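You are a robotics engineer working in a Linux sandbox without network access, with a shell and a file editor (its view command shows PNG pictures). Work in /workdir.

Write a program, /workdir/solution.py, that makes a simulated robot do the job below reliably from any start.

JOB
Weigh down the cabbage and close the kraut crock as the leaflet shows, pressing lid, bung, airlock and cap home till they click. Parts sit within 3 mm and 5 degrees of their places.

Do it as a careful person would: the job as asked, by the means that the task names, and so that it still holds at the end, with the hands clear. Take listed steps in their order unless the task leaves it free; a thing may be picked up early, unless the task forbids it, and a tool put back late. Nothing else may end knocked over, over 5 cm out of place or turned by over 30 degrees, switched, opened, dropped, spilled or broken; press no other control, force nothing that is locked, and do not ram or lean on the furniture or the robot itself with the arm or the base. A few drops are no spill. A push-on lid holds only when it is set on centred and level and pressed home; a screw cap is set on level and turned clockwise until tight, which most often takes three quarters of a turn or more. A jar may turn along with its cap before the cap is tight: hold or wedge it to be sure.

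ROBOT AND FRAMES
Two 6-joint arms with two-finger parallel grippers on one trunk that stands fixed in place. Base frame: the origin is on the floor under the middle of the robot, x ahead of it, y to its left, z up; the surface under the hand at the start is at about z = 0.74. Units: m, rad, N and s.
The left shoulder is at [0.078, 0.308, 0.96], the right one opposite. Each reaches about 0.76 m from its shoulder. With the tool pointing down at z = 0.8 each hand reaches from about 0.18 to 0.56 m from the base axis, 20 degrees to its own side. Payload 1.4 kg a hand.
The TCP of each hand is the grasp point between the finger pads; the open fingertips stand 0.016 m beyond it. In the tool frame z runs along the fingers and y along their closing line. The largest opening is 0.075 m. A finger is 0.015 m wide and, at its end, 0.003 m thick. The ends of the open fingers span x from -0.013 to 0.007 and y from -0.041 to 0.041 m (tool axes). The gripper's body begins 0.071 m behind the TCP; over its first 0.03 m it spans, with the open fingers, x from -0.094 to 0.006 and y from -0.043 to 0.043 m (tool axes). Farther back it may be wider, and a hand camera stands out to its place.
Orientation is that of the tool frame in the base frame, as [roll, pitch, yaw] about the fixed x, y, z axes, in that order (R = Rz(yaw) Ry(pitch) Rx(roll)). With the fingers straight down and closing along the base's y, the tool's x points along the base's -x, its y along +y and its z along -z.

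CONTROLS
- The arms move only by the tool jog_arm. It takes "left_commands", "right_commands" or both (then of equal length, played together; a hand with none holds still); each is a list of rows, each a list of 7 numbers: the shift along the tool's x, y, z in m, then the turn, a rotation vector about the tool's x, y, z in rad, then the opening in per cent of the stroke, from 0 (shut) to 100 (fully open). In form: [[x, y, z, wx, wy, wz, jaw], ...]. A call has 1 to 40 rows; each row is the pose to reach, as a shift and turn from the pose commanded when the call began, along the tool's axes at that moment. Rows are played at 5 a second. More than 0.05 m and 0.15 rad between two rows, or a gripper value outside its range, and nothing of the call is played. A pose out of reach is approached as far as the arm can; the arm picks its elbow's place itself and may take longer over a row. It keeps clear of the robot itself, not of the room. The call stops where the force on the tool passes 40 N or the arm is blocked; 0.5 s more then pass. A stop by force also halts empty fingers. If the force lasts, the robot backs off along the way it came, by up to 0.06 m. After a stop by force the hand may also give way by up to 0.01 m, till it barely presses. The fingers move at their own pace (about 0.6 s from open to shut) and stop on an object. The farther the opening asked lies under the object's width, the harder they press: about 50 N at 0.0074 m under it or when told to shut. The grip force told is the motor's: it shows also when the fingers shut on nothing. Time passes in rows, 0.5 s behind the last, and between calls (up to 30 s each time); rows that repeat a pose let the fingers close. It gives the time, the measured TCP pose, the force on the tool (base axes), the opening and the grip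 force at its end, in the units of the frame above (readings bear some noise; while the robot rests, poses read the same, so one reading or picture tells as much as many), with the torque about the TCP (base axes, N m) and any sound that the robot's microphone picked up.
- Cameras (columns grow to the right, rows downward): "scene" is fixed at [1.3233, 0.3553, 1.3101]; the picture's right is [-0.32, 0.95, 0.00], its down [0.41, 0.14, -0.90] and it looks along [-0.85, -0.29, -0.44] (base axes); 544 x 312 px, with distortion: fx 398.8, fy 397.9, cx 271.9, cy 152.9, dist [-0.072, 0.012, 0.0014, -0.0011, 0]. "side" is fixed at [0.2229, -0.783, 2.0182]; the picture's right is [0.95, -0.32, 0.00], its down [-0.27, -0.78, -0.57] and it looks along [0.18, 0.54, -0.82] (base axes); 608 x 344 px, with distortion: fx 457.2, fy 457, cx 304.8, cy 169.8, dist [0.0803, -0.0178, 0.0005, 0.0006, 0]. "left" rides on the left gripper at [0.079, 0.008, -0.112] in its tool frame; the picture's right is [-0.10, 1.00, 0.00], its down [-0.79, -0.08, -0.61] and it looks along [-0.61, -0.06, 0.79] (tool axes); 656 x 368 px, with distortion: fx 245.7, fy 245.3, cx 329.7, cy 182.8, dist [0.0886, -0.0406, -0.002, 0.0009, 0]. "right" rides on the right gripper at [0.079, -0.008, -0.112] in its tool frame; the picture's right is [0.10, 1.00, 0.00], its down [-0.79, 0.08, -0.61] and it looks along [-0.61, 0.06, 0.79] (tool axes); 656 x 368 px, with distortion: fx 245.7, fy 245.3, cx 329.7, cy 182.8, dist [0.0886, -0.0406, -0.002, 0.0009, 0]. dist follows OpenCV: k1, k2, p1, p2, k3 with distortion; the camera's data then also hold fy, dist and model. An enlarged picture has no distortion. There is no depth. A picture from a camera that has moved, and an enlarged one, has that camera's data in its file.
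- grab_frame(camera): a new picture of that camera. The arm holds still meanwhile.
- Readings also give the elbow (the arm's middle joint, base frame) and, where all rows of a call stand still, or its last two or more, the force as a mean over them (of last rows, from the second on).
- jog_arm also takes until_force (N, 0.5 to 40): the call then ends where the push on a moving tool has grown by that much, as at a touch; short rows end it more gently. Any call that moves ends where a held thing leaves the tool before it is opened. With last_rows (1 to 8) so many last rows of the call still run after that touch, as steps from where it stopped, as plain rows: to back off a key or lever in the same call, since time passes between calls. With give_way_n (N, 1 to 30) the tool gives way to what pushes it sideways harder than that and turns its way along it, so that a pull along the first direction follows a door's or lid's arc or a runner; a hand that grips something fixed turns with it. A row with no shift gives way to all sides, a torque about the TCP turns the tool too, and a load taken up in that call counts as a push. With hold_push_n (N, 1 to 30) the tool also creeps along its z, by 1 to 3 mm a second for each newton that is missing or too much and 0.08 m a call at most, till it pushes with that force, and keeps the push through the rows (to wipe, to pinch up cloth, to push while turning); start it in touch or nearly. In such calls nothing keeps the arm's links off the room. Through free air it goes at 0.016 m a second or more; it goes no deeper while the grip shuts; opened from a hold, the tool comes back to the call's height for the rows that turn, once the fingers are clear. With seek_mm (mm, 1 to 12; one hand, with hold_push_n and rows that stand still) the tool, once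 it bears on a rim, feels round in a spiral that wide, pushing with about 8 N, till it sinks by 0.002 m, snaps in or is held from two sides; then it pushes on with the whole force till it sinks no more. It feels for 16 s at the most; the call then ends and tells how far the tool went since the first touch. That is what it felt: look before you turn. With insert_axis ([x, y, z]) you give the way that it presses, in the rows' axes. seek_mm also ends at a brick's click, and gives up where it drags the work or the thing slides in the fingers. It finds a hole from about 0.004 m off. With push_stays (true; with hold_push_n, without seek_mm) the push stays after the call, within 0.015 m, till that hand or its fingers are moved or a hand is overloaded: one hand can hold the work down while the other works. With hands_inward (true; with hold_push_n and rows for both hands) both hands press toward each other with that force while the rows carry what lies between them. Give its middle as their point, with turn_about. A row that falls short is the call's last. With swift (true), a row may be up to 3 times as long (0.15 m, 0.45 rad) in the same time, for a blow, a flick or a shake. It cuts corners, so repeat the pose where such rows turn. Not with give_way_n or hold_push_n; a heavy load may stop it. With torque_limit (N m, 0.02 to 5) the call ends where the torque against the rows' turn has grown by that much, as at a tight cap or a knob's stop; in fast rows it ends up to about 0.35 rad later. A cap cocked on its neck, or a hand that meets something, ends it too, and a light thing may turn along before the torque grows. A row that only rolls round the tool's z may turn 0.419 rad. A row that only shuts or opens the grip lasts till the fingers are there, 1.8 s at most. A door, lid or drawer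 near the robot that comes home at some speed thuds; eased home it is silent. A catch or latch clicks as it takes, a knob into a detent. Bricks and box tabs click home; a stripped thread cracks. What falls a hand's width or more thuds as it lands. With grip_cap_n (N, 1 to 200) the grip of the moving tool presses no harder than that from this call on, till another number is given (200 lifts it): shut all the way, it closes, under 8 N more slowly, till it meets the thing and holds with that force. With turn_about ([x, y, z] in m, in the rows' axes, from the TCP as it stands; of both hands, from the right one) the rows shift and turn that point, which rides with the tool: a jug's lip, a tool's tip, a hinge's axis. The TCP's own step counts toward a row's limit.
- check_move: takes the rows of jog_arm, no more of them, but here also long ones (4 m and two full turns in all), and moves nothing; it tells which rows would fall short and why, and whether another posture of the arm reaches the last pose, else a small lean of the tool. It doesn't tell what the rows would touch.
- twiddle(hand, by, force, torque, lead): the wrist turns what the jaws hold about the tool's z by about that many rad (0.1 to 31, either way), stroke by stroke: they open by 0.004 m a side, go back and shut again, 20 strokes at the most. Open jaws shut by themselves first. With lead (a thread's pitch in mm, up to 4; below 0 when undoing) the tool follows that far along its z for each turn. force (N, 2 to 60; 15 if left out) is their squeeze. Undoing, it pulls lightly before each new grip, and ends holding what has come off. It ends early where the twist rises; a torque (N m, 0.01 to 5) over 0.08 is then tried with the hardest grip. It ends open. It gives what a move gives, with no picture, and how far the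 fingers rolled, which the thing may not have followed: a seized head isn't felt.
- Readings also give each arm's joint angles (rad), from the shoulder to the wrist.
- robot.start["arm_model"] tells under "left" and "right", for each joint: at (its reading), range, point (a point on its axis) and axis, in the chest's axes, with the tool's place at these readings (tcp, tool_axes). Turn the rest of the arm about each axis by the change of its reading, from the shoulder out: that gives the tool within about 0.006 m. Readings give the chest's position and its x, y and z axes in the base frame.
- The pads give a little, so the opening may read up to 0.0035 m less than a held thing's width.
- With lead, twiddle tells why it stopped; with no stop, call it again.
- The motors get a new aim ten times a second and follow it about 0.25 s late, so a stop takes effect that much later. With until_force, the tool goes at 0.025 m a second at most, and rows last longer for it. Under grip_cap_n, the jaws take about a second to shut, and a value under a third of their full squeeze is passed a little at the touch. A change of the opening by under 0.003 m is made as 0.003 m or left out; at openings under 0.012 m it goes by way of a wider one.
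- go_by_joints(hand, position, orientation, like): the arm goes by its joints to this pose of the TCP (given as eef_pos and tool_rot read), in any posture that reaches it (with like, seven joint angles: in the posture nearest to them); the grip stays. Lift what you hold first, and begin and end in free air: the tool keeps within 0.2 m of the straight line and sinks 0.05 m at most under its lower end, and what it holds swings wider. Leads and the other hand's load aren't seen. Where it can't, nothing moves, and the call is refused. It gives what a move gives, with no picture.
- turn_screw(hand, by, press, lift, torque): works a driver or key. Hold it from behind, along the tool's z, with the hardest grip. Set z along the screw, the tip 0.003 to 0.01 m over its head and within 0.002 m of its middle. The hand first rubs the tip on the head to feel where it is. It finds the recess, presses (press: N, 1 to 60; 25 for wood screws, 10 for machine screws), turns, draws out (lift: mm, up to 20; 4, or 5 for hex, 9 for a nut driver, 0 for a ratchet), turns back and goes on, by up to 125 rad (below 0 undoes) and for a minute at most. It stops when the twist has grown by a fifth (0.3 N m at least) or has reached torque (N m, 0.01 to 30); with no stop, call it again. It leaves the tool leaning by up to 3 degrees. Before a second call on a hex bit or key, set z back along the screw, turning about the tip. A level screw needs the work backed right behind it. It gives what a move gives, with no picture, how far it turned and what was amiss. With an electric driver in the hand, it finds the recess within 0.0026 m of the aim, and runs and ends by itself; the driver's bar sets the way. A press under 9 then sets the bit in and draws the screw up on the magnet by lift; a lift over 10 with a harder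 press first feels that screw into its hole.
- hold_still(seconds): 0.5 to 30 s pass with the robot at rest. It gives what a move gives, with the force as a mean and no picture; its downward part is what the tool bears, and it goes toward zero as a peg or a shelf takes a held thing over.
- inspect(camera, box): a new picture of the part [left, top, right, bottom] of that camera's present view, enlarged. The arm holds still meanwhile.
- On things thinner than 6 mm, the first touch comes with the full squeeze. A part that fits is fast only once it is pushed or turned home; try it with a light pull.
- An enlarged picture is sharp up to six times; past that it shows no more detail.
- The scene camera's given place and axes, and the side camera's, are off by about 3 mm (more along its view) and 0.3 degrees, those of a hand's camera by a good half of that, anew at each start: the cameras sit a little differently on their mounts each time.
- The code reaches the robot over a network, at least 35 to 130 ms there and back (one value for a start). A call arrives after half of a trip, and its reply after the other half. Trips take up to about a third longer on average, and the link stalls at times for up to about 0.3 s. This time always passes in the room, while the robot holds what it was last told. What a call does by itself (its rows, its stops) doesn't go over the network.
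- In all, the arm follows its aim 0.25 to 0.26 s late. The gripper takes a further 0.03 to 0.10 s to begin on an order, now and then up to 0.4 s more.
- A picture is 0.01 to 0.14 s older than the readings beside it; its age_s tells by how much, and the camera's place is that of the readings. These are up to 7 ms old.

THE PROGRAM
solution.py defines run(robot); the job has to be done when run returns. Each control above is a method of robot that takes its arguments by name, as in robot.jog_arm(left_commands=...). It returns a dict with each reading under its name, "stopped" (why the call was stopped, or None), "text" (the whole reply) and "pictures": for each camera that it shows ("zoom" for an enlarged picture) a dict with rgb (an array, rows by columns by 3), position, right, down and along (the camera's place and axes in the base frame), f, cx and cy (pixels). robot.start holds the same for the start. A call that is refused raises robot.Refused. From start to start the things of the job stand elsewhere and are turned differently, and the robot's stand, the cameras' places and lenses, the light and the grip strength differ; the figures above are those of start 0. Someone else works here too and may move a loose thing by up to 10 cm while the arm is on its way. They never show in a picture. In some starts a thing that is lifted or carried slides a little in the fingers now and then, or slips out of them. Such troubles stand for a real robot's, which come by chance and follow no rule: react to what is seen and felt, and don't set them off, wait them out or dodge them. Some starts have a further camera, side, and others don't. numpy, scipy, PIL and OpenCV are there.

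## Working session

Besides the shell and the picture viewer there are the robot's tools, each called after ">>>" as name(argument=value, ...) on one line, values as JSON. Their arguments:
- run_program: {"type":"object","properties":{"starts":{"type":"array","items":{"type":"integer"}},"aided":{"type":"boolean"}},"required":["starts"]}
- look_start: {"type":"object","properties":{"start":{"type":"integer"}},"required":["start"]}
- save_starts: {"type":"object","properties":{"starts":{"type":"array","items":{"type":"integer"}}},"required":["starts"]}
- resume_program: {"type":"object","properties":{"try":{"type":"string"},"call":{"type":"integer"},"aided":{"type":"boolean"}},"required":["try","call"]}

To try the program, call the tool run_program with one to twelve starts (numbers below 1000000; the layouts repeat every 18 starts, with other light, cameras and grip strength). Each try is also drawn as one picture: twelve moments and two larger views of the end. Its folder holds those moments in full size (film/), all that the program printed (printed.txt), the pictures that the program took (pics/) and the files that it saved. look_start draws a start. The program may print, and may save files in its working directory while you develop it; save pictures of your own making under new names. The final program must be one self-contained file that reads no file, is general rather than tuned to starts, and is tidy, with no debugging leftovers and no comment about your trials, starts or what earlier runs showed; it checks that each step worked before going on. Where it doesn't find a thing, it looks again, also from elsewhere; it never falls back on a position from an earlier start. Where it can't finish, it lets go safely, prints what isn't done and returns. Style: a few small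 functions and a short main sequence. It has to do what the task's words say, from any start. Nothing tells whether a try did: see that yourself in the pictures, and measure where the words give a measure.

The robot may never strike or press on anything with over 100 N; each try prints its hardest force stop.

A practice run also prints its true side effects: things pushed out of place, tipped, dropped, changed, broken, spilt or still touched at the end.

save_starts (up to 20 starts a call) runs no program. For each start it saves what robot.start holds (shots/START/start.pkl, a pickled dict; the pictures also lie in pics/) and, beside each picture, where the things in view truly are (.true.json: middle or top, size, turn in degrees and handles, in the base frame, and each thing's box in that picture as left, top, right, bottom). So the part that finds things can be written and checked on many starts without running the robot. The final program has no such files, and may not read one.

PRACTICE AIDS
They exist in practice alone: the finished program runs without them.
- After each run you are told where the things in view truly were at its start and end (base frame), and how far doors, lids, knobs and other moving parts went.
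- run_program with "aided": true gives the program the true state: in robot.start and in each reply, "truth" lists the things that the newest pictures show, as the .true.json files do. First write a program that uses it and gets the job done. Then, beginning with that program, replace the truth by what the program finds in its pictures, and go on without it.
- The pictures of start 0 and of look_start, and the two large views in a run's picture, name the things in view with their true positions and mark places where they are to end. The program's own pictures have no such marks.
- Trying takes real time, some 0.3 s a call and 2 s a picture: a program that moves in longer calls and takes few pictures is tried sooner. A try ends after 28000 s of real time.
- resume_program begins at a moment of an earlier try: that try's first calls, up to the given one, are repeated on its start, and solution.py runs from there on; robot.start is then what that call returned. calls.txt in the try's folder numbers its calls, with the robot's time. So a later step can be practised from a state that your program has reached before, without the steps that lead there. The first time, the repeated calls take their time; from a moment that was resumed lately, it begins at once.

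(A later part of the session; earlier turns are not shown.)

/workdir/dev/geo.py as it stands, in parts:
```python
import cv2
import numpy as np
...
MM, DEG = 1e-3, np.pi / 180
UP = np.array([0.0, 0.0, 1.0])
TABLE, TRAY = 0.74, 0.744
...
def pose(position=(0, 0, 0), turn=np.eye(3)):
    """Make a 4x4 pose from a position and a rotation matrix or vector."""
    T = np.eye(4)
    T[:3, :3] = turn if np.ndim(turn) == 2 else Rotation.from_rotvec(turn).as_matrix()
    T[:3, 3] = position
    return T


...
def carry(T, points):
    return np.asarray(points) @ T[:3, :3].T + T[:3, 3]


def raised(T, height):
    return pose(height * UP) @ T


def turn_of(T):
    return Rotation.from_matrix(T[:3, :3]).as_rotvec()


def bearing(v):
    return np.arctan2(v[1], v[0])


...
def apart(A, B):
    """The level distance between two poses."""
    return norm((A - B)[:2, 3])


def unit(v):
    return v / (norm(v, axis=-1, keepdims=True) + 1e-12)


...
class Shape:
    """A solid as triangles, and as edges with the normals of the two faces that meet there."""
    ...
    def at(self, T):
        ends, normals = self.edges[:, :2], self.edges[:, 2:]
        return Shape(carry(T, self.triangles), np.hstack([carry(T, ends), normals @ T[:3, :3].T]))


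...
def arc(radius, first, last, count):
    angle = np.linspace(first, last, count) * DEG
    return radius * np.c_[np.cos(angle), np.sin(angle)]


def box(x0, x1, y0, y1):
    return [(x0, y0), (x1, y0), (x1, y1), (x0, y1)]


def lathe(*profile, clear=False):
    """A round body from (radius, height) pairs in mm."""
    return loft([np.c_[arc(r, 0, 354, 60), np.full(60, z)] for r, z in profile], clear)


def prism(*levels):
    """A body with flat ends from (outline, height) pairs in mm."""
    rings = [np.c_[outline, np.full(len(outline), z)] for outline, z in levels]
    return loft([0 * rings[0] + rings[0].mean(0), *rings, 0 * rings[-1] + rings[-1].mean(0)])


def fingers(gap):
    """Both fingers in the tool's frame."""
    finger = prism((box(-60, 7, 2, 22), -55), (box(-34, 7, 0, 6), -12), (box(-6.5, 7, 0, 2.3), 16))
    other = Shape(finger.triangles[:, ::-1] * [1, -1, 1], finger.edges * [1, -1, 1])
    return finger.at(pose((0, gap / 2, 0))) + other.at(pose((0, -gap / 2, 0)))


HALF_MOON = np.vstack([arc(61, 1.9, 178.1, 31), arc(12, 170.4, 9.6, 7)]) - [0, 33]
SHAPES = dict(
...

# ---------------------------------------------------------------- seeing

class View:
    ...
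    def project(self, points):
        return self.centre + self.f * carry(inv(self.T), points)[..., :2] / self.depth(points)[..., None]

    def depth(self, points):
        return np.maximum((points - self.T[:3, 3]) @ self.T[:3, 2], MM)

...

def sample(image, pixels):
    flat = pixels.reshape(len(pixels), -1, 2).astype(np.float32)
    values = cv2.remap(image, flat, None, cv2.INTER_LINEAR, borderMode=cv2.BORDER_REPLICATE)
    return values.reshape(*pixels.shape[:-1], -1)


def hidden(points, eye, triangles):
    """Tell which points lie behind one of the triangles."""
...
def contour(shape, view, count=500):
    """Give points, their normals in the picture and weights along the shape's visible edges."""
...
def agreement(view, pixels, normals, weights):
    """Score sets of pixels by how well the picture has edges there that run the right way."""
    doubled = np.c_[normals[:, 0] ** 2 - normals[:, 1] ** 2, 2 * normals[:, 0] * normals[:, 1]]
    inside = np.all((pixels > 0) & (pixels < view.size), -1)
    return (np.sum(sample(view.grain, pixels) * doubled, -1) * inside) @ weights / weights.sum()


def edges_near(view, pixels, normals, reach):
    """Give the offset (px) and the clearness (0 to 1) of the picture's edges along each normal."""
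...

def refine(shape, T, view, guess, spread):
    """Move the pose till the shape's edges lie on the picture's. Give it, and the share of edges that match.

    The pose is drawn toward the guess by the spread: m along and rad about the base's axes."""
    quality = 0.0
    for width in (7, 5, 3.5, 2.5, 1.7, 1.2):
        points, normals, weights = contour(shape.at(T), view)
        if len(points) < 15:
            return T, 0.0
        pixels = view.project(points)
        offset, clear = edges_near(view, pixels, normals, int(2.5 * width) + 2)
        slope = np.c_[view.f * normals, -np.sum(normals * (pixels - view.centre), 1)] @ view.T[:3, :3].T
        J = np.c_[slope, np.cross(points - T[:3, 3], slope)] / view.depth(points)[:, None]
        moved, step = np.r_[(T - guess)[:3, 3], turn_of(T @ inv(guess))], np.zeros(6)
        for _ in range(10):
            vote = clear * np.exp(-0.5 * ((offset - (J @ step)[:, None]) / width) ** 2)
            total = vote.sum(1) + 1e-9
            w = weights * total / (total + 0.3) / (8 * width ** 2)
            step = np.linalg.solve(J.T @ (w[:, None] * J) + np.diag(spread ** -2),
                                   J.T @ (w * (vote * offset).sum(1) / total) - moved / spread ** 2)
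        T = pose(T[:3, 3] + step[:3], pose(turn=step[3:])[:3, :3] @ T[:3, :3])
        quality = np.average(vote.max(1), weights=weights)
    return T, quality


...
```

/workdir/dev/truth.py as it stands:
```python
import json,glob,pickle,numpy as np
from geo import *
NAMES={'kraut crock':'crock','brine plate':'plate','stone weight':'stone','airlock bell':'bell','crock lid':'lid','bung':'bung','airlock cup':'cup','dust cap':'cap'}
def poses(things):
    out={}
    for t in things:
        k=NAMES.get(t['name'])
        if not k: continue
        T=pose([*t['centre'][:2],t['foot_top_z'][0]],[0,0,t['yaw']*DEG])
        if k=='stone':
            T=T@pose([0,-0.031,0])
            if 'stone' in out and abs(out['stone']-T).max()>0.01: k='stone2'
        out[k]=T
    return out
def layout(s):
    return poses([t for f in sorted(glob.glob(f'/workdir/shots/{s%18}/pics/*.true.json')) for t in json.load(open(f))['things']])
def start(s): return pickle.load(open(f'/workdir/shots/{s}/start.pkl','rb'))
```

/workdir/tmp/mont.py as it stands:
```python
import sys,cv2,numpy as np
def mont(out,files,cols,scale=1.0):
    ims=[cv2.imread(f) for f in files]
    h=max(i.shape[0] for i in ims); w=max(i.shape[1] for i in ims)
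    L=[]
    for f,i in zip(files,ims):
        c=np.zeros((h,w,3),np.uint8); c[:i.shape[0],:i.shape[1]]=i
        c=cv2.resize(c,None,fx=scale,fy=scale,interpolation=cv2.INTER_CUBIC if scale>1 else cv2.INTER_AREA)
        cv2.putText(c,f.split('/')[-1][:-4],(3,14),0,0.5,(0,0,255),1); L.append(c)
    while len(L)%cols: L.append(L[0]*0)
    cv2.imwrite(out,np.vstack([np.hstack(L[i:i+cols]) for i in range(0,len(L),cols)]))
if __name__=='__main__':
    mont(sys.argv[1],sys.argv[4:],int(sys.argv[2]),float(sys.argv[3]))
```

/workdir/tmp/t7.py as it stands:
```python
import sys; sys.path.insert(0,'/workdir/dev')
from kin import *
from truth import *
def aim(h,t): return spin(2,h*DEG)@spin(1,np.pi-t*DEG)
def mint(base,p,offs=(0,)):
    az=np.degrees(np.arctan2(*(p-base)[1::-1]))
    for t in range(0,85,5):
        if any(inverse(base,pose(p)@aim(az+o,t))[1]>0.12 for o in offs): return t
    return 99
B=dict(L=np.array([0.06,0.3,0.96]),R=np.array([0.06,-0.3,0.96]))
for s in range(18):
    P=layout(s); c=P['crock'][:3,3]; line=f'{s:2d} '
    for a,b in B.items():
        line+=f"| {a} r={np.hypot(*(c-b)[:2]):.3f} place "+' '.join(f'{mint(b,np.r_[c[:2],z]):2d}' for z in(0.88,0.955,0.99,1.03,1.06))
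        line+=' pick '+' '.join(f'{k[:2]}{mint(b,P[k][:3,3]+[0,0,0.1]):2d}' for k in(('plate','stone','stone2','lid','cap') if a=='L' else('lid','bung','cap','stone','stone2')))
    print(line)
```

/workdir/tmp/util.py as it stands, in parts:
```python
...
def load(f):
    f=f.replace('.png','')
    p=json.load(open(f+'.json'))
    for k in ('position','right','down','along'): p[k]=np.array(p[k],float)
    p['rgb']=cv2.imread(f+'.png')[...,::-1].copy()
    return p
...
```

```bash
cd /workdir; cat runs/007_start12/solution.py; cat tmp/t5.py; echo; python3 tmp/t7.py; python3 - <<'E'
import sys; sys.path.insert(0,'dev')
from truth import *
import json
print(json.dumps(json.load(open('shots/0/pics/000_side.true.json'))['things'],indent=None)[:3500])
S=start(0); print(S['arm_model'])
E
```

```text
import sys; sys.path.insert(0,'/workdir/dev')
from kin import *
import pickle
def aim(h,t,r=0): return Rotation.from_euler('ZYZ',[h*DEG,-t*DEG,r*DEG]).as_matrix()@np.diag([-1.,1,-1])
def rd(o,h): return pose(o[h+'_eef_pos'],Rotation.from_euler('xyz',o[h+'_tool_rot']).as_matrix())
CAM=pose([0.079,0,-0.112])
def run(robot):
    cmd={h:rd(robot.start,h) for h in('left','right')}
    log=[]
    def move(h,T,jaw=100,step=0.04,pic=True):
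        D=inv(cmd[h])@T; rv=turn_of(D)
        n=int(max(np.linalg.norm(D[:3,3])/step,np.linalg.norm(rv)/0.14))+1
        rows=[[*(D[:3,3]*k/n),*(rv*k/n),jaw] for k in range(1,n+1)]
        o=robot.jog_arm(**{h+'_commands':rows+rows[-1:]}); cmd[h]=T
        if pic:
            g=robot.grab_frame(camera=h)
            log.append(dict(hand=h,cmd=T,o={k:v for k,v in o.items() if k not in('pictures','truth')},pic=g['pictures'][h]))
    th={t['name']:np.array(t['centre']) for t in robot.start['truth']['things']} if isinstance(robot.start['truth'],dict) else {t['name']:np.array(t['centre']) for t in robot.start['truth']}
    rng=np.random.default_rng(0)
    for h,sy in(('right',-1),('left',1)):
        base=np.array([0.06,0.3*sy,0.96]); home=cmd[h]
        n=0
        while n<22:
            look=th['kraut crock']+[0,0,0.04] if n>=12 else np.array([0.57,0.27*sy,0.76])
            az=np.degrees(np.arctan2(*(look-base)[1::-1]))
            R=aim(az+rng.uniform(-50,50),rng.uniform(-5,60),rng.uniform(-10,10))
            ray=unit(R@np.array([-0.3,0,0.95]))
            p=look-ray*rng.uniform(0.2,0.36)-R@CAM[:3,3]
            T=pose(p,R)
            if inverse(base,T)[1]<0.08 or min(p[2],(T@CAM)[2,3])<(0.95 if n>=12 or p[1]*sy<0.2 else 0.87) or p[0]<0.28 or p[0]>0.66: continue
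            if n==12 or (n and cmd[h][2,3]<0.95 and p[1]*sy<0.2): move(h,pose([0.42,0.25*sy,1.0],aim(0,25)),pic=False)
            move(h,T); n+=1
        move(h,home,pic=False)
    pickle.dump(dict(log=log,truth=robot.start['truth'],model=robot.start['arm_model']),open('log.pkl','wb'))
import sys; sys.path.insert(0,'/workdir/dev')
from dbg import *
import geo as G, time, pickle
from kin import *
from scipy.optimize import least_squares
D=pickle.load(open('runs/007_start12/log.pkl','rb')); L=D['log']
pos=dict(crock=(0.523,-0.034,0.74),plate=(0.675,0.265,0.744),stone=(0.52,0.241-0.031,0.744),lid=(0.67,-0.275,0.744),bung=(0.54,-0.21,0.744),cup=(0.53,-0.28,0.744),bell=(0.54,-0.35,0.744),cap=(0.585,-0.405,0.744))
world=SHAPES['stone'].at(pose((0.52,0.351-0.031,0.744)))
for k in pos: world=world+SHAPES[k].at(pose(pos[k]))
src=open('tmp/t3.py').read(); exec(src[src.index('def rd'):src.index('T=pose((0.48')])
out={}
for h,sy in(('right',-1),('left',1)):
    base=np.array([0.06,0.3*sy,0.96]); Ls=[l for l in L if l['hand']==h]
    Ms=[rd(l['o'],h) for l in Ls]; Q=[inverse(base,M)[0] for M in Ms]; V=[View(undist(l['pic'])) for l in Ls]
    model=lambda x,q: forward(base+x[6:9],q+x[:6])@pose(x[9:12],x[12:15])
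    x=np.zeros(15); TR=[]; qs=[]
    def res(x):
        r=[]
        for q,T,w in zip(Q,TR,qs):
            P=model(x,q); r.append(np.r_[(P-T)[:3,3]/1e-3,turn_of(P@inv(T))/(0.2*DEG)])
        return np.r_[np.ravel(r),x[:3]/0.02,x[3:6]/0.1,x[6:9]/0.03,x[9:12]/0.002,x[12:]/0.004]
    for i in range(len(Ls)):
        T0=Ms[i]@inv(model(x,Q[i]))
        if i<5: T,q=search(world,V[i],T0)
        else: T,q=refine(world,T0,[V[i]],[.005]*3+[.02]*3,pivot=carry(inv(T0),V[i].T[:3,3]))
        TR.append(inv(T)@Ms[i]); qs.append(q)
        s=least_squares(res,x,loss='soft_l1'); x=s.x
    for it in range(2):
        for i in range(len(Ls)):
            T0=Ms[i]@inv(model(x,Q[i]))
            T,qs[i]=refine(world,T0,[V[i]],[.005]*3+[.02]*3,pivot=carry(inv(T0),V[i].T[:3,3])); TR[i]=inv(T)@Ms[i]
        s=least_squares(res,x,loss='soft_l1'); x=s.x
    r=s.fun[:-15].reshape(-1,6)
    print(h,'dq',x[:6]/DEG,'base',x[6:9]*1e3,'mount',x[9:12]*1e3,x[12:]/DEG,'\n rms',r.std(0))
    for i in range(0,len(Ls),2): print(i,round(qs[i],2),(Q[i]/DEG).round(0),(r[i]*[1,1,1,.2,.2,.2]).round(1),((TR[i]-Ms[i])[:3,3]*1e3).round(0))
    out[h]=[overlay(G,V[i],[world.at(Ms[i]@inv(model(x,Q[i])))],spacing=3)[:260] for i in (3,8,14,19)]
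save('tmp/m.png',vcat([hcat([a,b]) for a,b in zip(out['right'],out['left'])]))

 0 | L r=0.572 place 30 35 40 45 45 pick pl25 st 0 st 0 li99 ca99| R r=0.584 place 30 35 40 45 50 pick li20 bu 0 ca 0 st75 st45
 1 | L r=0.568 place 25 35 40 40 45 pick pl25 st 0 st 0 li99 ca99| R r=0.533 place 20 25 30 35 40 pick li35 bu 5 ca15 st55 st35
 2 | L r=0.567 place 25 35 35 40 45 pick pl35 st 0 st 0 li99 ca99| R r=0.593 place 35 40 45 45 50 pick li35 bu10 ca15 st99 st65
 3 | L r=0.555 place 25 30 35 40 45 pick pl35 st 0 st 0 li99 ca99| R r=0.578 place 30 35 40 45 50 pick li35 bu 5 ca15 st99 st55
 4 | L r=0.590 place 30 40 40 45 50 pick pl30 st 0 st 0 li99 ca99| R r=0.576 place 30 35 40 45 50 pick li35 bu 5 ca15 st70 st45
 5 | L r=0.574 place 30 35 40 45 45 pick pl15 st 0 st 0 li99 ca99| R r=0.562 place 25 30 35 40 45 pick li25 bu 0 ca 5 st55 st30
 6 | L r=0.574 place 30 35 40 45 50 pick pl25 st 0 st 0 li99 ca99| R r=0.584 place 30 35 40 45 50 pick li25 bu 0 ca 5 st75 st45
 7 | L r=0.313 place  0  0  0 10 15 pick pl 0 st 0 st 0 li20 ca30| R r=0.796 place 99 99 99 99 99 pick li99 bu50 ca60 st99 st99
 8 | L r=0.575 place 30 35 40 45 50 pick pl35 st 0 st 5 li99 ca99| R r=0.544 place 20 30 35 40 40 pick li35 bu 5 ca20 st70 st45
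 9 | L r=0.536 place 20 25 30 35 40 pick pl35 st 0 st 0 li99 ca99| R r=0.595 place 35 40 45 50 50 pick li35 bu10 ca15 st99 st65
10 | L r=0.528 place 20 25 30 35 40 pick pl35 st 0 st 0 li99 ca99| R r=0.593 place 35 40 45 45 50 pick li30 bu 5 ca15 st99 st65
11 | L r=0.573 place 30 35 40 45 45 pick pl35 st 0 st 0 li99 ca99| R r=0.649 place 45 50 55 60 65 pick li35 bu10 ca15 st99 st65
12 | L r=0.571 place 30 35 40 45 45 pick pl35 st 0 st 0 li99 ca99| R r=0.534 place 20 25 30 35 40 pick li35 bu 5 ca15 st99 st55
13 | L r=0.561 place 25 30 35 40 45 pick pl35 st 0 st 0 li99 ca99| R r=0.597 place 35 40 45 50 50 pick li35 bu 5 ca15 st99 st55
14 | L r=0.598 place 35 40 45 50 50 pick pl35 st 0 st 0 li99 ca99| R r=0.656 place 45 55 55 60 65 pick li35 bu10 ca15 st99 st65
15 | L r=0.546 place 20 30 35 40 40 pick pl35 st 0 st 0 li99 ca99| R r=0.631 place 40 45 50 55 60 pick li35 bu10 ca15 st99 st65
16 | L r=0.560 place 25 30 35 40 45 pick pl35 st 0 st 0 li99 ca99| R r=0.609 place 35 40 45 50 55 pick li35 bu 5 ca15 st99 st55
17 | L r=0.609 place 35 45 45 50 55 pick pl30 st 0 st 0 li99 ca99| R r=0.551 place 25 30 35 40 45 pick li25 bu 0 ca15 st50 st30
[{"name": "kraut crock", "centre": [0.554, 0.012, 0.82], "size": [0.152, 0.152, 0.16], "yaw": -135.0, "tilt": 0, "foot_top_z": [0.74, 0.9], "box": [298, 126, 348, 191]}, {"name": "brine plate", "centre": [0.625, 0.265, 0.762], "size": [0.126, 0.126, 0.036], "yaw": -90.0, "tilt": 0, "foot_top_z": [0.744, 0.78], "box": [299, 100, 334, 127]}, {"name": "stone weight", "centre": [0.47, 0.351, 0.761], "size": [0.122, 0.06, 0.034], "yaw": 0.0, "tilt": 0, "foot_top_z": [0.744, 0.778], "box": [254, 98, 287, 117]}, {"name": "stone weight", "centre": [0.47, 0.241, 0.761], "size": [0.122, 0.06, 0.034], "yaw": 0.0, "tilt": 0, "foot_top_z": [0.744, 0.778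], "box": [263, 119, 296, 139]}, {"name": "airlock bell", "centre": [0.491, -0.308, 0.767], "size": [0.023, 0.023, 0.047], "yaw": -176.0, "tilt": 0, "foot_top_z": [0.744, 0.791], "box": [335, 254, 344, 268]}, {"name": "crock lid", "centre": [0.598, -0.253, 0.762], "size": [0.156, 0.156, 0.036], "yaw": -86.0, "tilt": 0, "foot_top_z": [0.744, 0.78], "box": [339, 212, 392, 260]}, {"name": "bung", "centre": [0.464, -0.197, 0.758], "size": [0.032, 0.032, 0.028], "yaw": -86.0, "tilt": 0, "foot_top_z": [0.744, 0.772], "box": [312, 225, 322, 236]}, {"name": "airlock cup", "centre": [0.459, -0.267, 0.783], "size": [0.036, 0.036, 0.078], "yaw": -86.0, "tilt": 0, "foot_top_z": [0.744, 0.822], "box": [318, 238, 331, 257]}, {"name": "dust cap", "centre": [0.521, -0.388, 0.752], "size": [0.043, 0.043, 0.016], "yaw": -86.0, "tilt": 0, "foot_top_z": [0.744, 0.759], "box": [352, 277, 367, 293]}, {"name": "crock weights tray", "centre": [0.555, 0.305, 0.747], "size": [0.29, 0.34, 0.014], "yaw": -90.0, "tilt": 0, "foot_top_z": [0.74, 0.754], "box": [241, 72, 351, 151]}]
{'left': {'at': [-0.43389, 0.09652, 0.0, 1.59785, 1.44234, 1.58022, -0.43057], 'range': [[-2.58309, 3.01942], [-1.53589, 2.05949], [0.0, 0.0], [0.03491, 3.05433], [-1.53589, 1.53589], [0.03491, 3.10669], [-2.05949, 2.05949]], 'point': [[0.06, 0.3, -0.0409], [0.0782, 0.3084, 0.0], [0.0782, 0.3084, 0.0], [0.1012, 0.3191, 0.2628], [0.3285, 0.4244, 0.2921], [0.3647, 0.4412, 0.2183], [0.3289, 0.425, 0.1828]], 'axis': [[0.0, 0.0, -1.0], [-0.4205, 0.9073, 0.0], [0.0, 0.0, 0.0], [-0.4205, 0.9073, 0.0], [-0.4205, 0.9073, 0.0], [0.9073, 0.4205, 0.005], [-0.0005, -0.0107, 0.9999]], 'slides': [False, False, False, False, False, False, False], 'tcp': [0.2849, 0.4262, 0.0518], 'tool_axes': [[-1.0, -0.0034, -0.0006], [-0.0034, 0.9999, 0.0107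], [0.0005, 0.0107, -0.9999]]}, 'right': {'at': [-0.73618, 0.07959, 0.0, 1.61059, 1.44461, 1.57813, -0.73496], 'range': [[-2.58309, 3.01942], [-1.53589, 2.05949], [0.0, 0.0], [0.03491, 3.05433], [-1.53589, 1.53589], [0.03491, 3.10669], [-2.05949, 2.05949]], 'point': [[0.06, -0.3, -0.0409], [0.0748, -0.3134, 0.0], [0.0748, -0.3134, 0.0], [0.0904, -0.3275, 0.2632], [0.2759, -0.4957, 0.2936], [0.3056, -0.5225, 0.2198], [0.2763, -0.4964, 0.1843]], 'axis': [[0.0, 0.0, 1.0], [0.6715, 0.741, 0.0], [0.0, 0.0, 0.0], [0.6715, 0.741, 0.0], [0.6715, 0.741, 0.0], [-0.741, 0.6715, -0.0069], [0.0002, -0.01, -1.0]], 'slides': [False, False, False, False, False, False, False], 'tcp': [0.2323, -0.4976, 0.0533], 'tool_axes': [[-1.0, 0.0013, -0.0002], [0.0013, 1.0, -0.01], [0.0002, -0.01, -1.0]]}}
```

```bash
cd /workdir; ls runs/*/pics | grep -i zoom | head -40; python3 - <<'E'
import sys; sys.path.insert(0,'dev')
from truth import *
np.set_printoptions(precision=3,suppress=True,linewidth=200)
for s in range(18):
    P=layout(s); S=start(s)
    print(s,' '.join(f"{k}({T[0,3]:.2f},{T[1,3]:.2f})" for k,T in sorted(P.items())), 'cy',round(np.degrees(bearing(P['crock'][:,0]))), 'sy', round(np.degrees(bearing(P['stone'][:,0]))),round(np.degrees(bearing(P['stone2'][:,0]))))
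E
```

```text
001_zoom.json
001_zoom.png
001_zoom.json
001_zoom.png
002_zoom.json
002_zoom.png
003_zoom.json
003_zoom.png
004_zoom.json
004_zoom.png
005_zoom.json
005_zoom.png
006_zoom.json
006_zoom.png
007_zoom.json
007_zoom.png
001_zoom.json
001_zoom.png
002_zoom.json
002_zoom.png
003_zoom.json
003_zoom.png
004_zoom.json
004_zoom.png
005_zoom.json
005_zoom.png
006_zoom.json
006_zoom.png
001_zoom.json
001_zoom.png
002_zoom.json
002_zoom.png
003_zoom.json
003_zoom.png
004_zoom.json
004_zoom.png
005_zoom.json
005_zoom.png
006_zoom.json
006_zoom.png
0 bell(0.49,-0.31) bung(0.46,-0.20) cap(0.52,-0.39) crock(0.55,0.01) cup(0.46,-0.27) lid(0.60,-0.25) plate(0.62,0.27) stone(0.47,0.32) stone2(0.47,0.21) cy -135 sy 0 0
1 bell(0.54,-0.33) bung(0.54,-0.21) cap(0.58,-0.41) crock(0.52,-0.03) cup(0.53,-0.28) lid(0.67,-0.28) plate(0.63,0.21) stone(0.48,0.26) stone2(0.48,0.15) cy -1 sy 2 2
2 bell(0.54,-0.30) bung(0.54,-0.16) cap(0.58,-0.35) crock(0.56,0.03) cup(0.53,-0.23) lid(0.67,-0.23) plate(0.68,0.32) stone(0.52,0.37) stone2(0.52,0.26) cy 87 sy 0 0
3 bell(0.54,-0.35) bung(0.54,-0.21) cap(0.58,-0.41) crock(0.54,0.02) cup(0.53,-0.28) lid(0.67,-0.26) plate(0.68,0.27) stone(0.52,0.32) stone2(0.52,0.21) cy 37 sy 0 0
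4 bell(0.54,-0.34) bung(0.53,-0.20) cap(0.58,-0.40) crock(0.56,-0.01) cup(0.52,-0.28) lid(0.66,-0.27) plate(0.65,0.23) stone(0.49,0.30) stone2(0.49,0.19) cy 51 sy -3 -3
5 bell(0.49,-0.35) bung(0.49,-0.21) cap(0.54,-0.41) crock(0.54,-0.01) cup(0.48,-0.28) lid(0.62,-0.28) plate(0.58,0.21) stone(0.43,0.28) stone2(0.42,0.17) cy 180 sy -5 -5
6 bell(0.49,-0.35) bung(0.49,-0.21) cap(0.54,-0.41) crock(0.56,0.01) cup(0.48,-0.28) lid(0.62,-0.28) plate(0.62,0.27) stone(0.47,0.32) stone2(0.47,0.21) cy -99 sy 0 0
7 bell(0.56,0.13) bung(0.46,0.23) cap(0.63,0.13) crock(0.34,0.45) cup(0.50,0.18) lid(0.60,0.28) plate(0.22,0.67) stone(0.07,0.59) stone2(0.15,0.52) cy 0 sy 45 45
8 bell(0.54,-0.39) bung(0.54,-0.25) cap(0.58,-0.44) crock(0.53,-0.03) cup(0.53,-0.32) lid(0.67,-0.31) plate(0.68,0.21) stone(0.52,0.27) stone2(0.52,0.16) cy -108 sy 0 0
9 bell(0.54,-0.31) bung(0.54,-0.17) cap(0.58,-0.36) crock(0.54,0.06) cup(0.53,-0.24) lid(0.67,-0.23) plate(0.68,0.32) stone(0.52,0.37) stone2(0.52,0.26) cy -137 sy 0 0
10 bell(0.55,-0.29) bung(0.52,-0.16) cap(0.57,-0.35) crock(0.53,0.06) cup(0.51,-0.23) lid(0.65,-0.22) plate(0.68,0.32) stone(0.52,0.37) stone2(0.52,0.26) cy 57 sy 0 0
11 bell(0.54,-0.30) bung(0.54,-0.16) cap(0.58,-0.35) crock(0.59,0.08) cup(0.53,-0.23) lid(0.67,-0.23) plate(0.68,0.32) stone(0.52,0.37) stone2(0.52,0.26) cy -38 sy 0 0
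12 bell(0.54,-0.35) bung(0.54,-0.21) cap(0.58,-0.41) crock(0.52,-0.03) cup(0.53,-0.28) lid(0.67,-0.28) plate(0.68,0.27) stone(0.52,0.32) stone2(0.52,0.21) cy -112 sy 0 0
13 bell(0.54,-0.35) bung(0.54,-0.21) cap(0.58,-0.41) crock(0.55,0.04) cup(0.53,-0.28) lid(0.67,-0.25) plate(0.68,0.27) stone(0.52,0.32) stone2(0.52,0.21) cy -164 sy 0 0
14 bell(0.54,-0.30) bung(0.54,-0.16) cap(0.58,-0.35) crock(0.61,0.06) cup(0.53,-0.23) lid(0.67,-0.23) plate(0.68,0.32) stone(0.52,0.37) stone2(0.52,0.26) cy 44 sy 0 0
15 bell(0.54,-0.32) bung(0.54,-0.16) cap(0.58,-0.35) crock(0.56,0.08) cup(0.53,-0.23) lid(0.67,-0.23) plate(0.68,0.32) stone(0.52,0.37) stone2(0.52,0.26) cy 57 sy 0 0
16 bell(0.54,-0.34) bung(0.53,-0.20) cap(0.58,-0.39) crock(0.56,0.05) cup(0.52,-0.27) lid(0.66,-0.24) plate(0.68,0.27) stone(0.52,0.32) stone2(0.52,0.21) cy -103 sy 0 0
17 bell(0.54,-0.39) bung(0.51,-0.25) cap(0.56,-0.44) crock(0.55,-0.06) cup(0.50,-0.32) lid(0.64,-0.31) plate(0.63,0.17) stone(0.47,0.23) stone2(0.48,0.12) cy 103 sy 1 1
```

```bash
cd /workdir; ls runs/00[2-6]*/pics/*zoom.png runs/008*/pics/*.png | tr '\n' ' '; for d in runs/00[2-6]*; do echo $d; cat $d/calls.txt | head -12; done
```

```text
runs/002_start1/pics/001_zoom.png runs/003_start1/pics/001_zoom.png runs/003_start1/pics/002_zoom.png runs/003_start1/pics/003_zoom.png runs/003_start1/pics/004_zoom.png runs/003_start1/pics/005_zoom.png runs/003_start1/pics/006_zoom.png runs/003_start1/pics/007_zoom.png runs/004_start1/pics/001_zoom.png runs/004_start1/pics/002_zoom.png runs/004_start1/pics/003_zoom.png runs/004_start1/pics/004_zoom.png runs/004_start1/pics/005_zoom.png runs/004_start1/pics/006_zoom.png runs/004_start8/pics/001_zoom.png runs/004_start8/pics/002_zoom.png runs/004_start8/pics/003_zoom.png runs/004_start8/pics/004_zoom.png runs/004_start8/pics/005_zoom.png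 runs/004_start8/pics/006_zoom.png runs/005_start2/pics/001_zoom.png runs/005_start2/pics/002_zoom.png runs/005_start2/pics/003_zoom.png runs/005_start2/pics/004_zoom.png runs/005_start2/pics/005_zoom.png runs/005_start2/pics/006_zoom.png runs/005_start2/pics/007_zoom.png runs/005_start2/pics/008_zoom.png runs/005_start2/pics/013_zoom.png runs/008_start1/pics/000_left.png runs/008_start1/pics/000_right.png runs/008_start1/pics/000_scene.png runs/008_start1/pics/000_side.png runs/008_start1/pics/002_zoom.png runs/008_start1/pics/003_zoom.png runs/008_start1/pics/006_zoom.png runs/008_start1/pics/007_zoom.png runs/008_start1/pics/010_zoom.png runs/008_start1/pics/013_zoom.png runs/008_start1/pics/015_zoom.png runs/008_start1/pics/016_zoom.png runs/008_start1/pics/017_right.png runs/002_start1
1 0.1 s inspect
runs/003_start1
1 0.1 s inspect
2 0.2 s inspect
3 0.3 s inspect
4 0.3 s inspect
5 0.4 s inspect
6 0.5 s inspect
7 0.6 s inspect
runs/004_start1
1 0.1 s inspect
2 0.1 s inspect
3 0.2 s inspect
4 0.3 s inspect
5 0.4 s inspect
6 0.5 s inspect
runs/004_start8
1 0.1 s inspect
2 0.1 s inspect
3 0.2 s inspect
4 0.2 s inspect
5 0.3 s inspect
6 0.4 s inspect
runs/005_start2
1 0.1 s inspect
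2 0.2 s inspect
3 0.2 s inspect
4 0.3 s inspect
5 0.4 s inspect
6 0.5 s inspect
7 0.6 s inspect
8 0.7 s inspect
9 3.9 s jog_arm
10 5.5 s hold_still
11 5.7 s grab_frame
12 5.8 s inspect
runs/006_start2
1 3.2 s jog_arm
2 3.3 s grab_frame
3 4.2 s jog_arm
4 4.3 s grab_frame
5 5.3 s jog_arm
6 5.4 s grab_frame
7 6.6 s jog_arm
8 6.6 s grab_frame
9 7.7 s jog_arm
10 7.7 s grab_frame
11 8.9 s jog_arm
12 9.0 s grab_frame
```

```bash
cd /workdir; python3 tmp/mont.py tmp/m.png 3 0.9 runs/003_start1/pics/00[1-7]_zoom.png runs/005_start2/pics/00[1-8]_zoom.png
```

```text
(no output)
```

View /workdir/tmp/m.png

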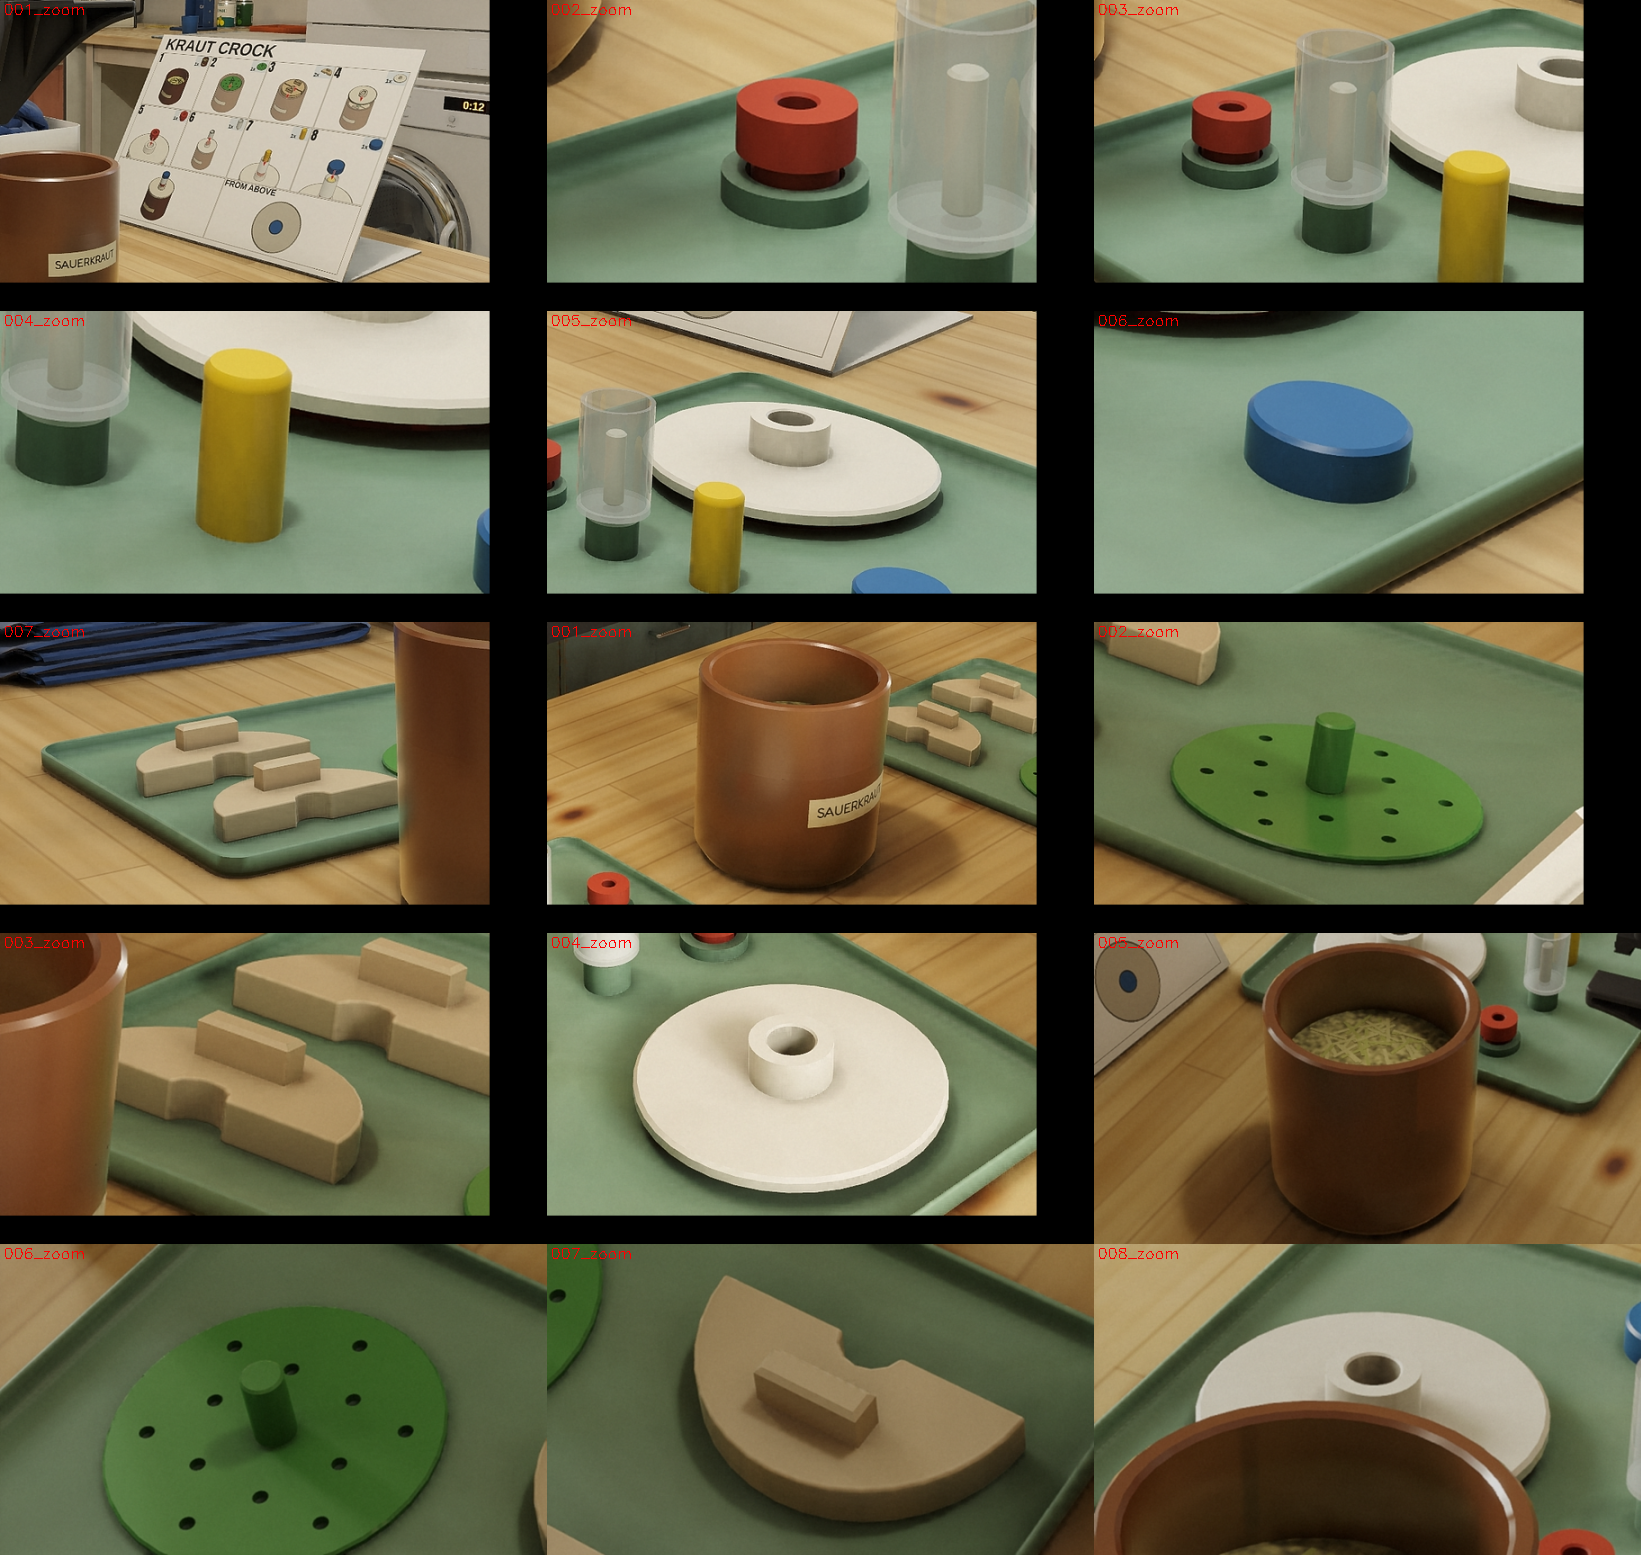

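```bash
cd /workdir; python3 - <<'E'
src=open('dev/geo.py').read()
head=src[:src.index('def fingers(gap):')]
see=src[src.index('# ---------------------------------------------------------------- seeing'):src.index('def refine(')]
head=head.replace('''def unit(v):''','''def toward(angle, length=1.0):
    return length * np.array([np.cos(angle), np.sin(angle), 0])


def unit(v):''')
head=head.replace('''def raised(T, height):
    return pose(height * UP) @ T
''','''def raised(T, height):
    return pose(height * UP) @ T


def between(A, B, step, turn):
    """Give poses from A to B, without A, that are at most a step (m) and a turn (rad) apart."""
    shift, axis = (B - A)[:3, 3], turn_of(inv(A) @ B)
    count = int(max(norm(shift) / step, norm(axis) / turn)) + 1
    return [pose(shift * k / count) @ A @ pose(turn=axis * k / count) for k in range(1, count + 1)]
''')
fing='''def fingers(gap):
    """Both fingers in the tool's frame."""
    finger = prism((box(-59, 8, 2, 22), -57.6), (box(-33, 8, 0, 6), -14.6), (box(-5.5, 8, 0, 2.3), 13.4))
    other = Shape(finger.triangles[:, ::-1] * [1, -1, 1], finger.edges * [1, -1, 1])
    return finger.at(pose((0, gap / 2, 0))) + other.at(pose((0, -gap / 2, 0)))


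'''
rest='''def edge_terms(shape, T, view, width):
    """Give, for points on the shape's edges, how they move with its pose, and the picture's edges near them."""
    points, normals, weights = contour(shape.at(T), view)
    pixels = view.project(points)
    slope = np.c_[view.f * normals, -np.sum(normals * (pixels - view.centre), 1)] @ view.T[:3, :3].T
    J = np.c_[slope, np.cross(points - T[:3, 3], slope)] / view.depth(points)[:, None]
    return J, weights, *edges_near(view, pixels, normals, int(2.5 * width) + 2)


def refine(shape, T, views, guess, spread):
    """Move the pose till the shape's edges lie on those in the views. Give it, and the share of edges that match.

    The pose is drawn toward the guess by the spread: m along and rad about the base's axes."""
    quality = 0.0
    for width in (7, 5, 3.5, 2.5, 1.7, 1.2):
        J, weights, offset, clear = map(np.concatenate, zip(*[edge_terms(shape, T, view, width) for view in views]))
        if len(J) < 15:
            return T, 0.0
        moved, step = np.r_[(T - guess)[:3, 3], turn_of(T @ inv(guess))], np.zeros(6)
        for _ in range(10):
            vote = clear * np.exp(-0.5 * ((offset - (J @ step)[:, None]) / width) ** 2)
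            total = vote.sum(1) + 1e-9
            w = weights * total / (total + 0.3) / (8 * width ** 2)
            step = np.linalg.solve(J.T @ (w[:, None] * J) + np.diag(spread ** -2),
                                   J.T @ (w * (vote * offset).sum(1) / total) - moved / spread ** 2)
        T = pose(T[:3, 3] + step[:3], pose(turn=step[3:])[:3, :3] @ T[:3, :3])
        quality = np.average(vote.max(1), weights=weights)
    return T, quality


def spread(level, height, tilt, yaw=None):
    """How far a pose may lie from its guess, given in mm and degrees."""
    return np.array([level * MM, level * MM, height * MM, tilt * DEG, tilt * DEG, (yaw or tilt) * DEG])


def grid(reach, count):
    return np.dstack(np.meshgrid(*[np.linspace(-reach, reach, count)] * 2)).reshape(-1, 2)


def measure(shape, guess, view, spread, reach):
    """Slide the shape over the picture by up to reach (m) and refine the likeliest places. Give the best."""
    points, normals, weights = contour(shape.at(guess), view, 250)
    if len(points) < 15:
        return guess, 0.0
    scale = view.f / np.median(view.depth(points))
    shifts = grid(reach, min(int(reach * scale / 1.5) + 2, 70))
    score = agreement(view, view.project(points) + scale * shifts[:, None], normals, weights)
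    fits = []
    for _ in range(3):
        best = shifts[np.argmax(score)]
        fits.append(refine(shape, pose(view.T[:3, :2] @ best) @ guess, [view], guess, spread))
        score[norm(shifts - best, axis=1) * scale < 7] = -1
    return max(fits, key=lambda fit: fit[1])
'''
see=see.replace('''def sample(image, pixels):
    flat = pixels.reshape(len(pixels), -1, 2).astype(np.float32)
    values = cv2.remap(image, flat, None, cv2.INTER_LINEAR, borderMode=cv2.BORDER_REPLICATE)
    return values.reshape(*pixels.shape[:-1], -1)
''','''def sample(image, pixels):
    if not len(pixels):
        return np.zeros((*pixels.shape[:-1], image.shape[2]))
    flat = pixels.reshape(len(pixels), -1, 2).astype(np.float32)
    values = cv2.remap(image, flat, None, cv2.INTER_LINEAR, borderMode=cv2.BORDER_REPLICATE)
    return values.reshape(*pixels.shape[:-1], -1)
''')
open('dev/geo.py','w').write(head+fing+see+rest)
E
cat > dev/parts.py <<'E'
from geo import *


# ---------------------------------------------------------------- the kit

@dataclass(eq=False)
class Part:
    """One part of the kit. Measures are in mm, from the middle of the part's foot."""
    name: str
    shape: Shape
    tint: tuple           # log(red / green) and log(blue / green)
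    columns: list         # inner radius, outer radius and height of the room that it takes
    width: float = 0      # between the fingers
    tips: float = 0       # height of the fingertips when it is gripped
    mouth: float = 0      # height in the crock at which it starts to enter its place
    seat: float = 0       # height in the crock at which it is home
    clicks: bool = False
    pose: object = None
    fitted: bool = False

    @property
    def solid(self):
        return self.shape.at(self.pose)


def make_kit():
    """The crock and its parts, in the leaflet's order."""
    half_moon = np.vstack([arc(61, 1.9, 178.1, 31), arc(12, 170.4, 9.6, 7)])
    stone = (prism((half_moon, 0), (half_moon, 18))
             + prism((box(-20, 20, 27, 39), 18), (box(-20, 20, 27, 39), 32), (box(-18, 18, 29, 37), 34)))
    crock = lathe((0, 0), (68, 0), (76, 12), (76, 158), (74, 160), (68, 160), (66, 158), (66, 102), (0, 102))
    plate = lathe((0, 0), (63, 0), (63, 3), (62, 4), (8, 4), (8, 35), (7, 36), (0, 36))
    lid = lathe((0, 0), (65, 0), (65, 10), (78, 10), (78, 14), (76, 16), (21, 16), (21, 36), (13.2, 36), (12.2, 35),
                (12.2, 0))
    bung = lathe((0, 0), (12, 0), (12, 14), (16, 14), (16, 28), (6, 28), (5.2, 27.2), (5.2, 0))
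    cup = (lathe((0, 0), (5, 0), (5, 22), (18, 22), (18, 78), (16, 78), (16, 25), (5, 25), clear=True)
           + lathe((0, 25), (5, 25), (5, 62), (0, 62)))
    bell = lathe((0, 0), (11.5, 0), (11.5, 45), (10, 47), (0, 47))
    cap = lathe((0, 0), (21.5, 0), (21.5, 14.3), (20.3, 15.5), (0, 15.5))
    return [Part('crock', crock, (0.35, -0.42), [(66, 76, 160)]),
            Part('plate', plate, (-0.33, -0.57), [(0, 63, 4), (0, 8, 36)], 16, 12, 160, 102),
            Part('stone', stone, (0.11, -0.24), [(0, 61, 16)], 12, 21, 160, 106),
            Part('stone', stone, (0.11, -0.24), [(0, 61, 16)], 12, 21, 160, 106),
            Part('lid', lid, (0.02, -0.06), [(0, 78, 14), (0, 21, 36)], 42, 19, 160, 150, True),
            Part('bung', bung, (0.6, -0.24), [(0, 16, 28)], 32, 16, 186, 172, True),
            Part('cup', cup, (0.0, -0.1), [(0, 18, 78)], 36, 34, 200, 178, True),
            Part('bell', bell, (0.1, -0.9), [(0, 11.5, 47)], 23, 33, 256, 203),
            Part('cap', cap, (-0.37, 0.2), [(0, 21.5, 15.5)], 43, 4, 256, 243, True)]


def clearance(points, parts):
    """The distance from the points to the tray's floor or to the nearest of the parts."""
    least = points[:, 2].min() - TRAY
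    for part in parts:
        x, y, z = carry(inv(part.pose), points).T / MM
        radius = np.hypot(x, y)
        for inner, outer, top in part.columns:
            least = min(least, np.max([inner - radius, radius - outer, z - top], 0).min() * MM)
    return least
E
sed -i 's/^import cv2$/from dataclasses import dataclass\nfrom itertools import product\n\nimport cv2/' dev/geo.py
python3 tmp/mont.py tmp/m.png 2 1 runs/008_start1/pics/00[2367]_zoom.png; grep -n "" runs/008_start1/pics/002_zoom.json | head -40 | tr -d ' \n'
```

```text
1:{"position":[0.0064,-0.7711,1.0914],"right":[0.8209,-0.5711,0.0],"down":[-0.1387,-0.1994,-0.97],"along":[0.554,0.7963,-0.2429],"f":784.6,"cx":278.4,"cy":187.9,"age_s":0.048}
```

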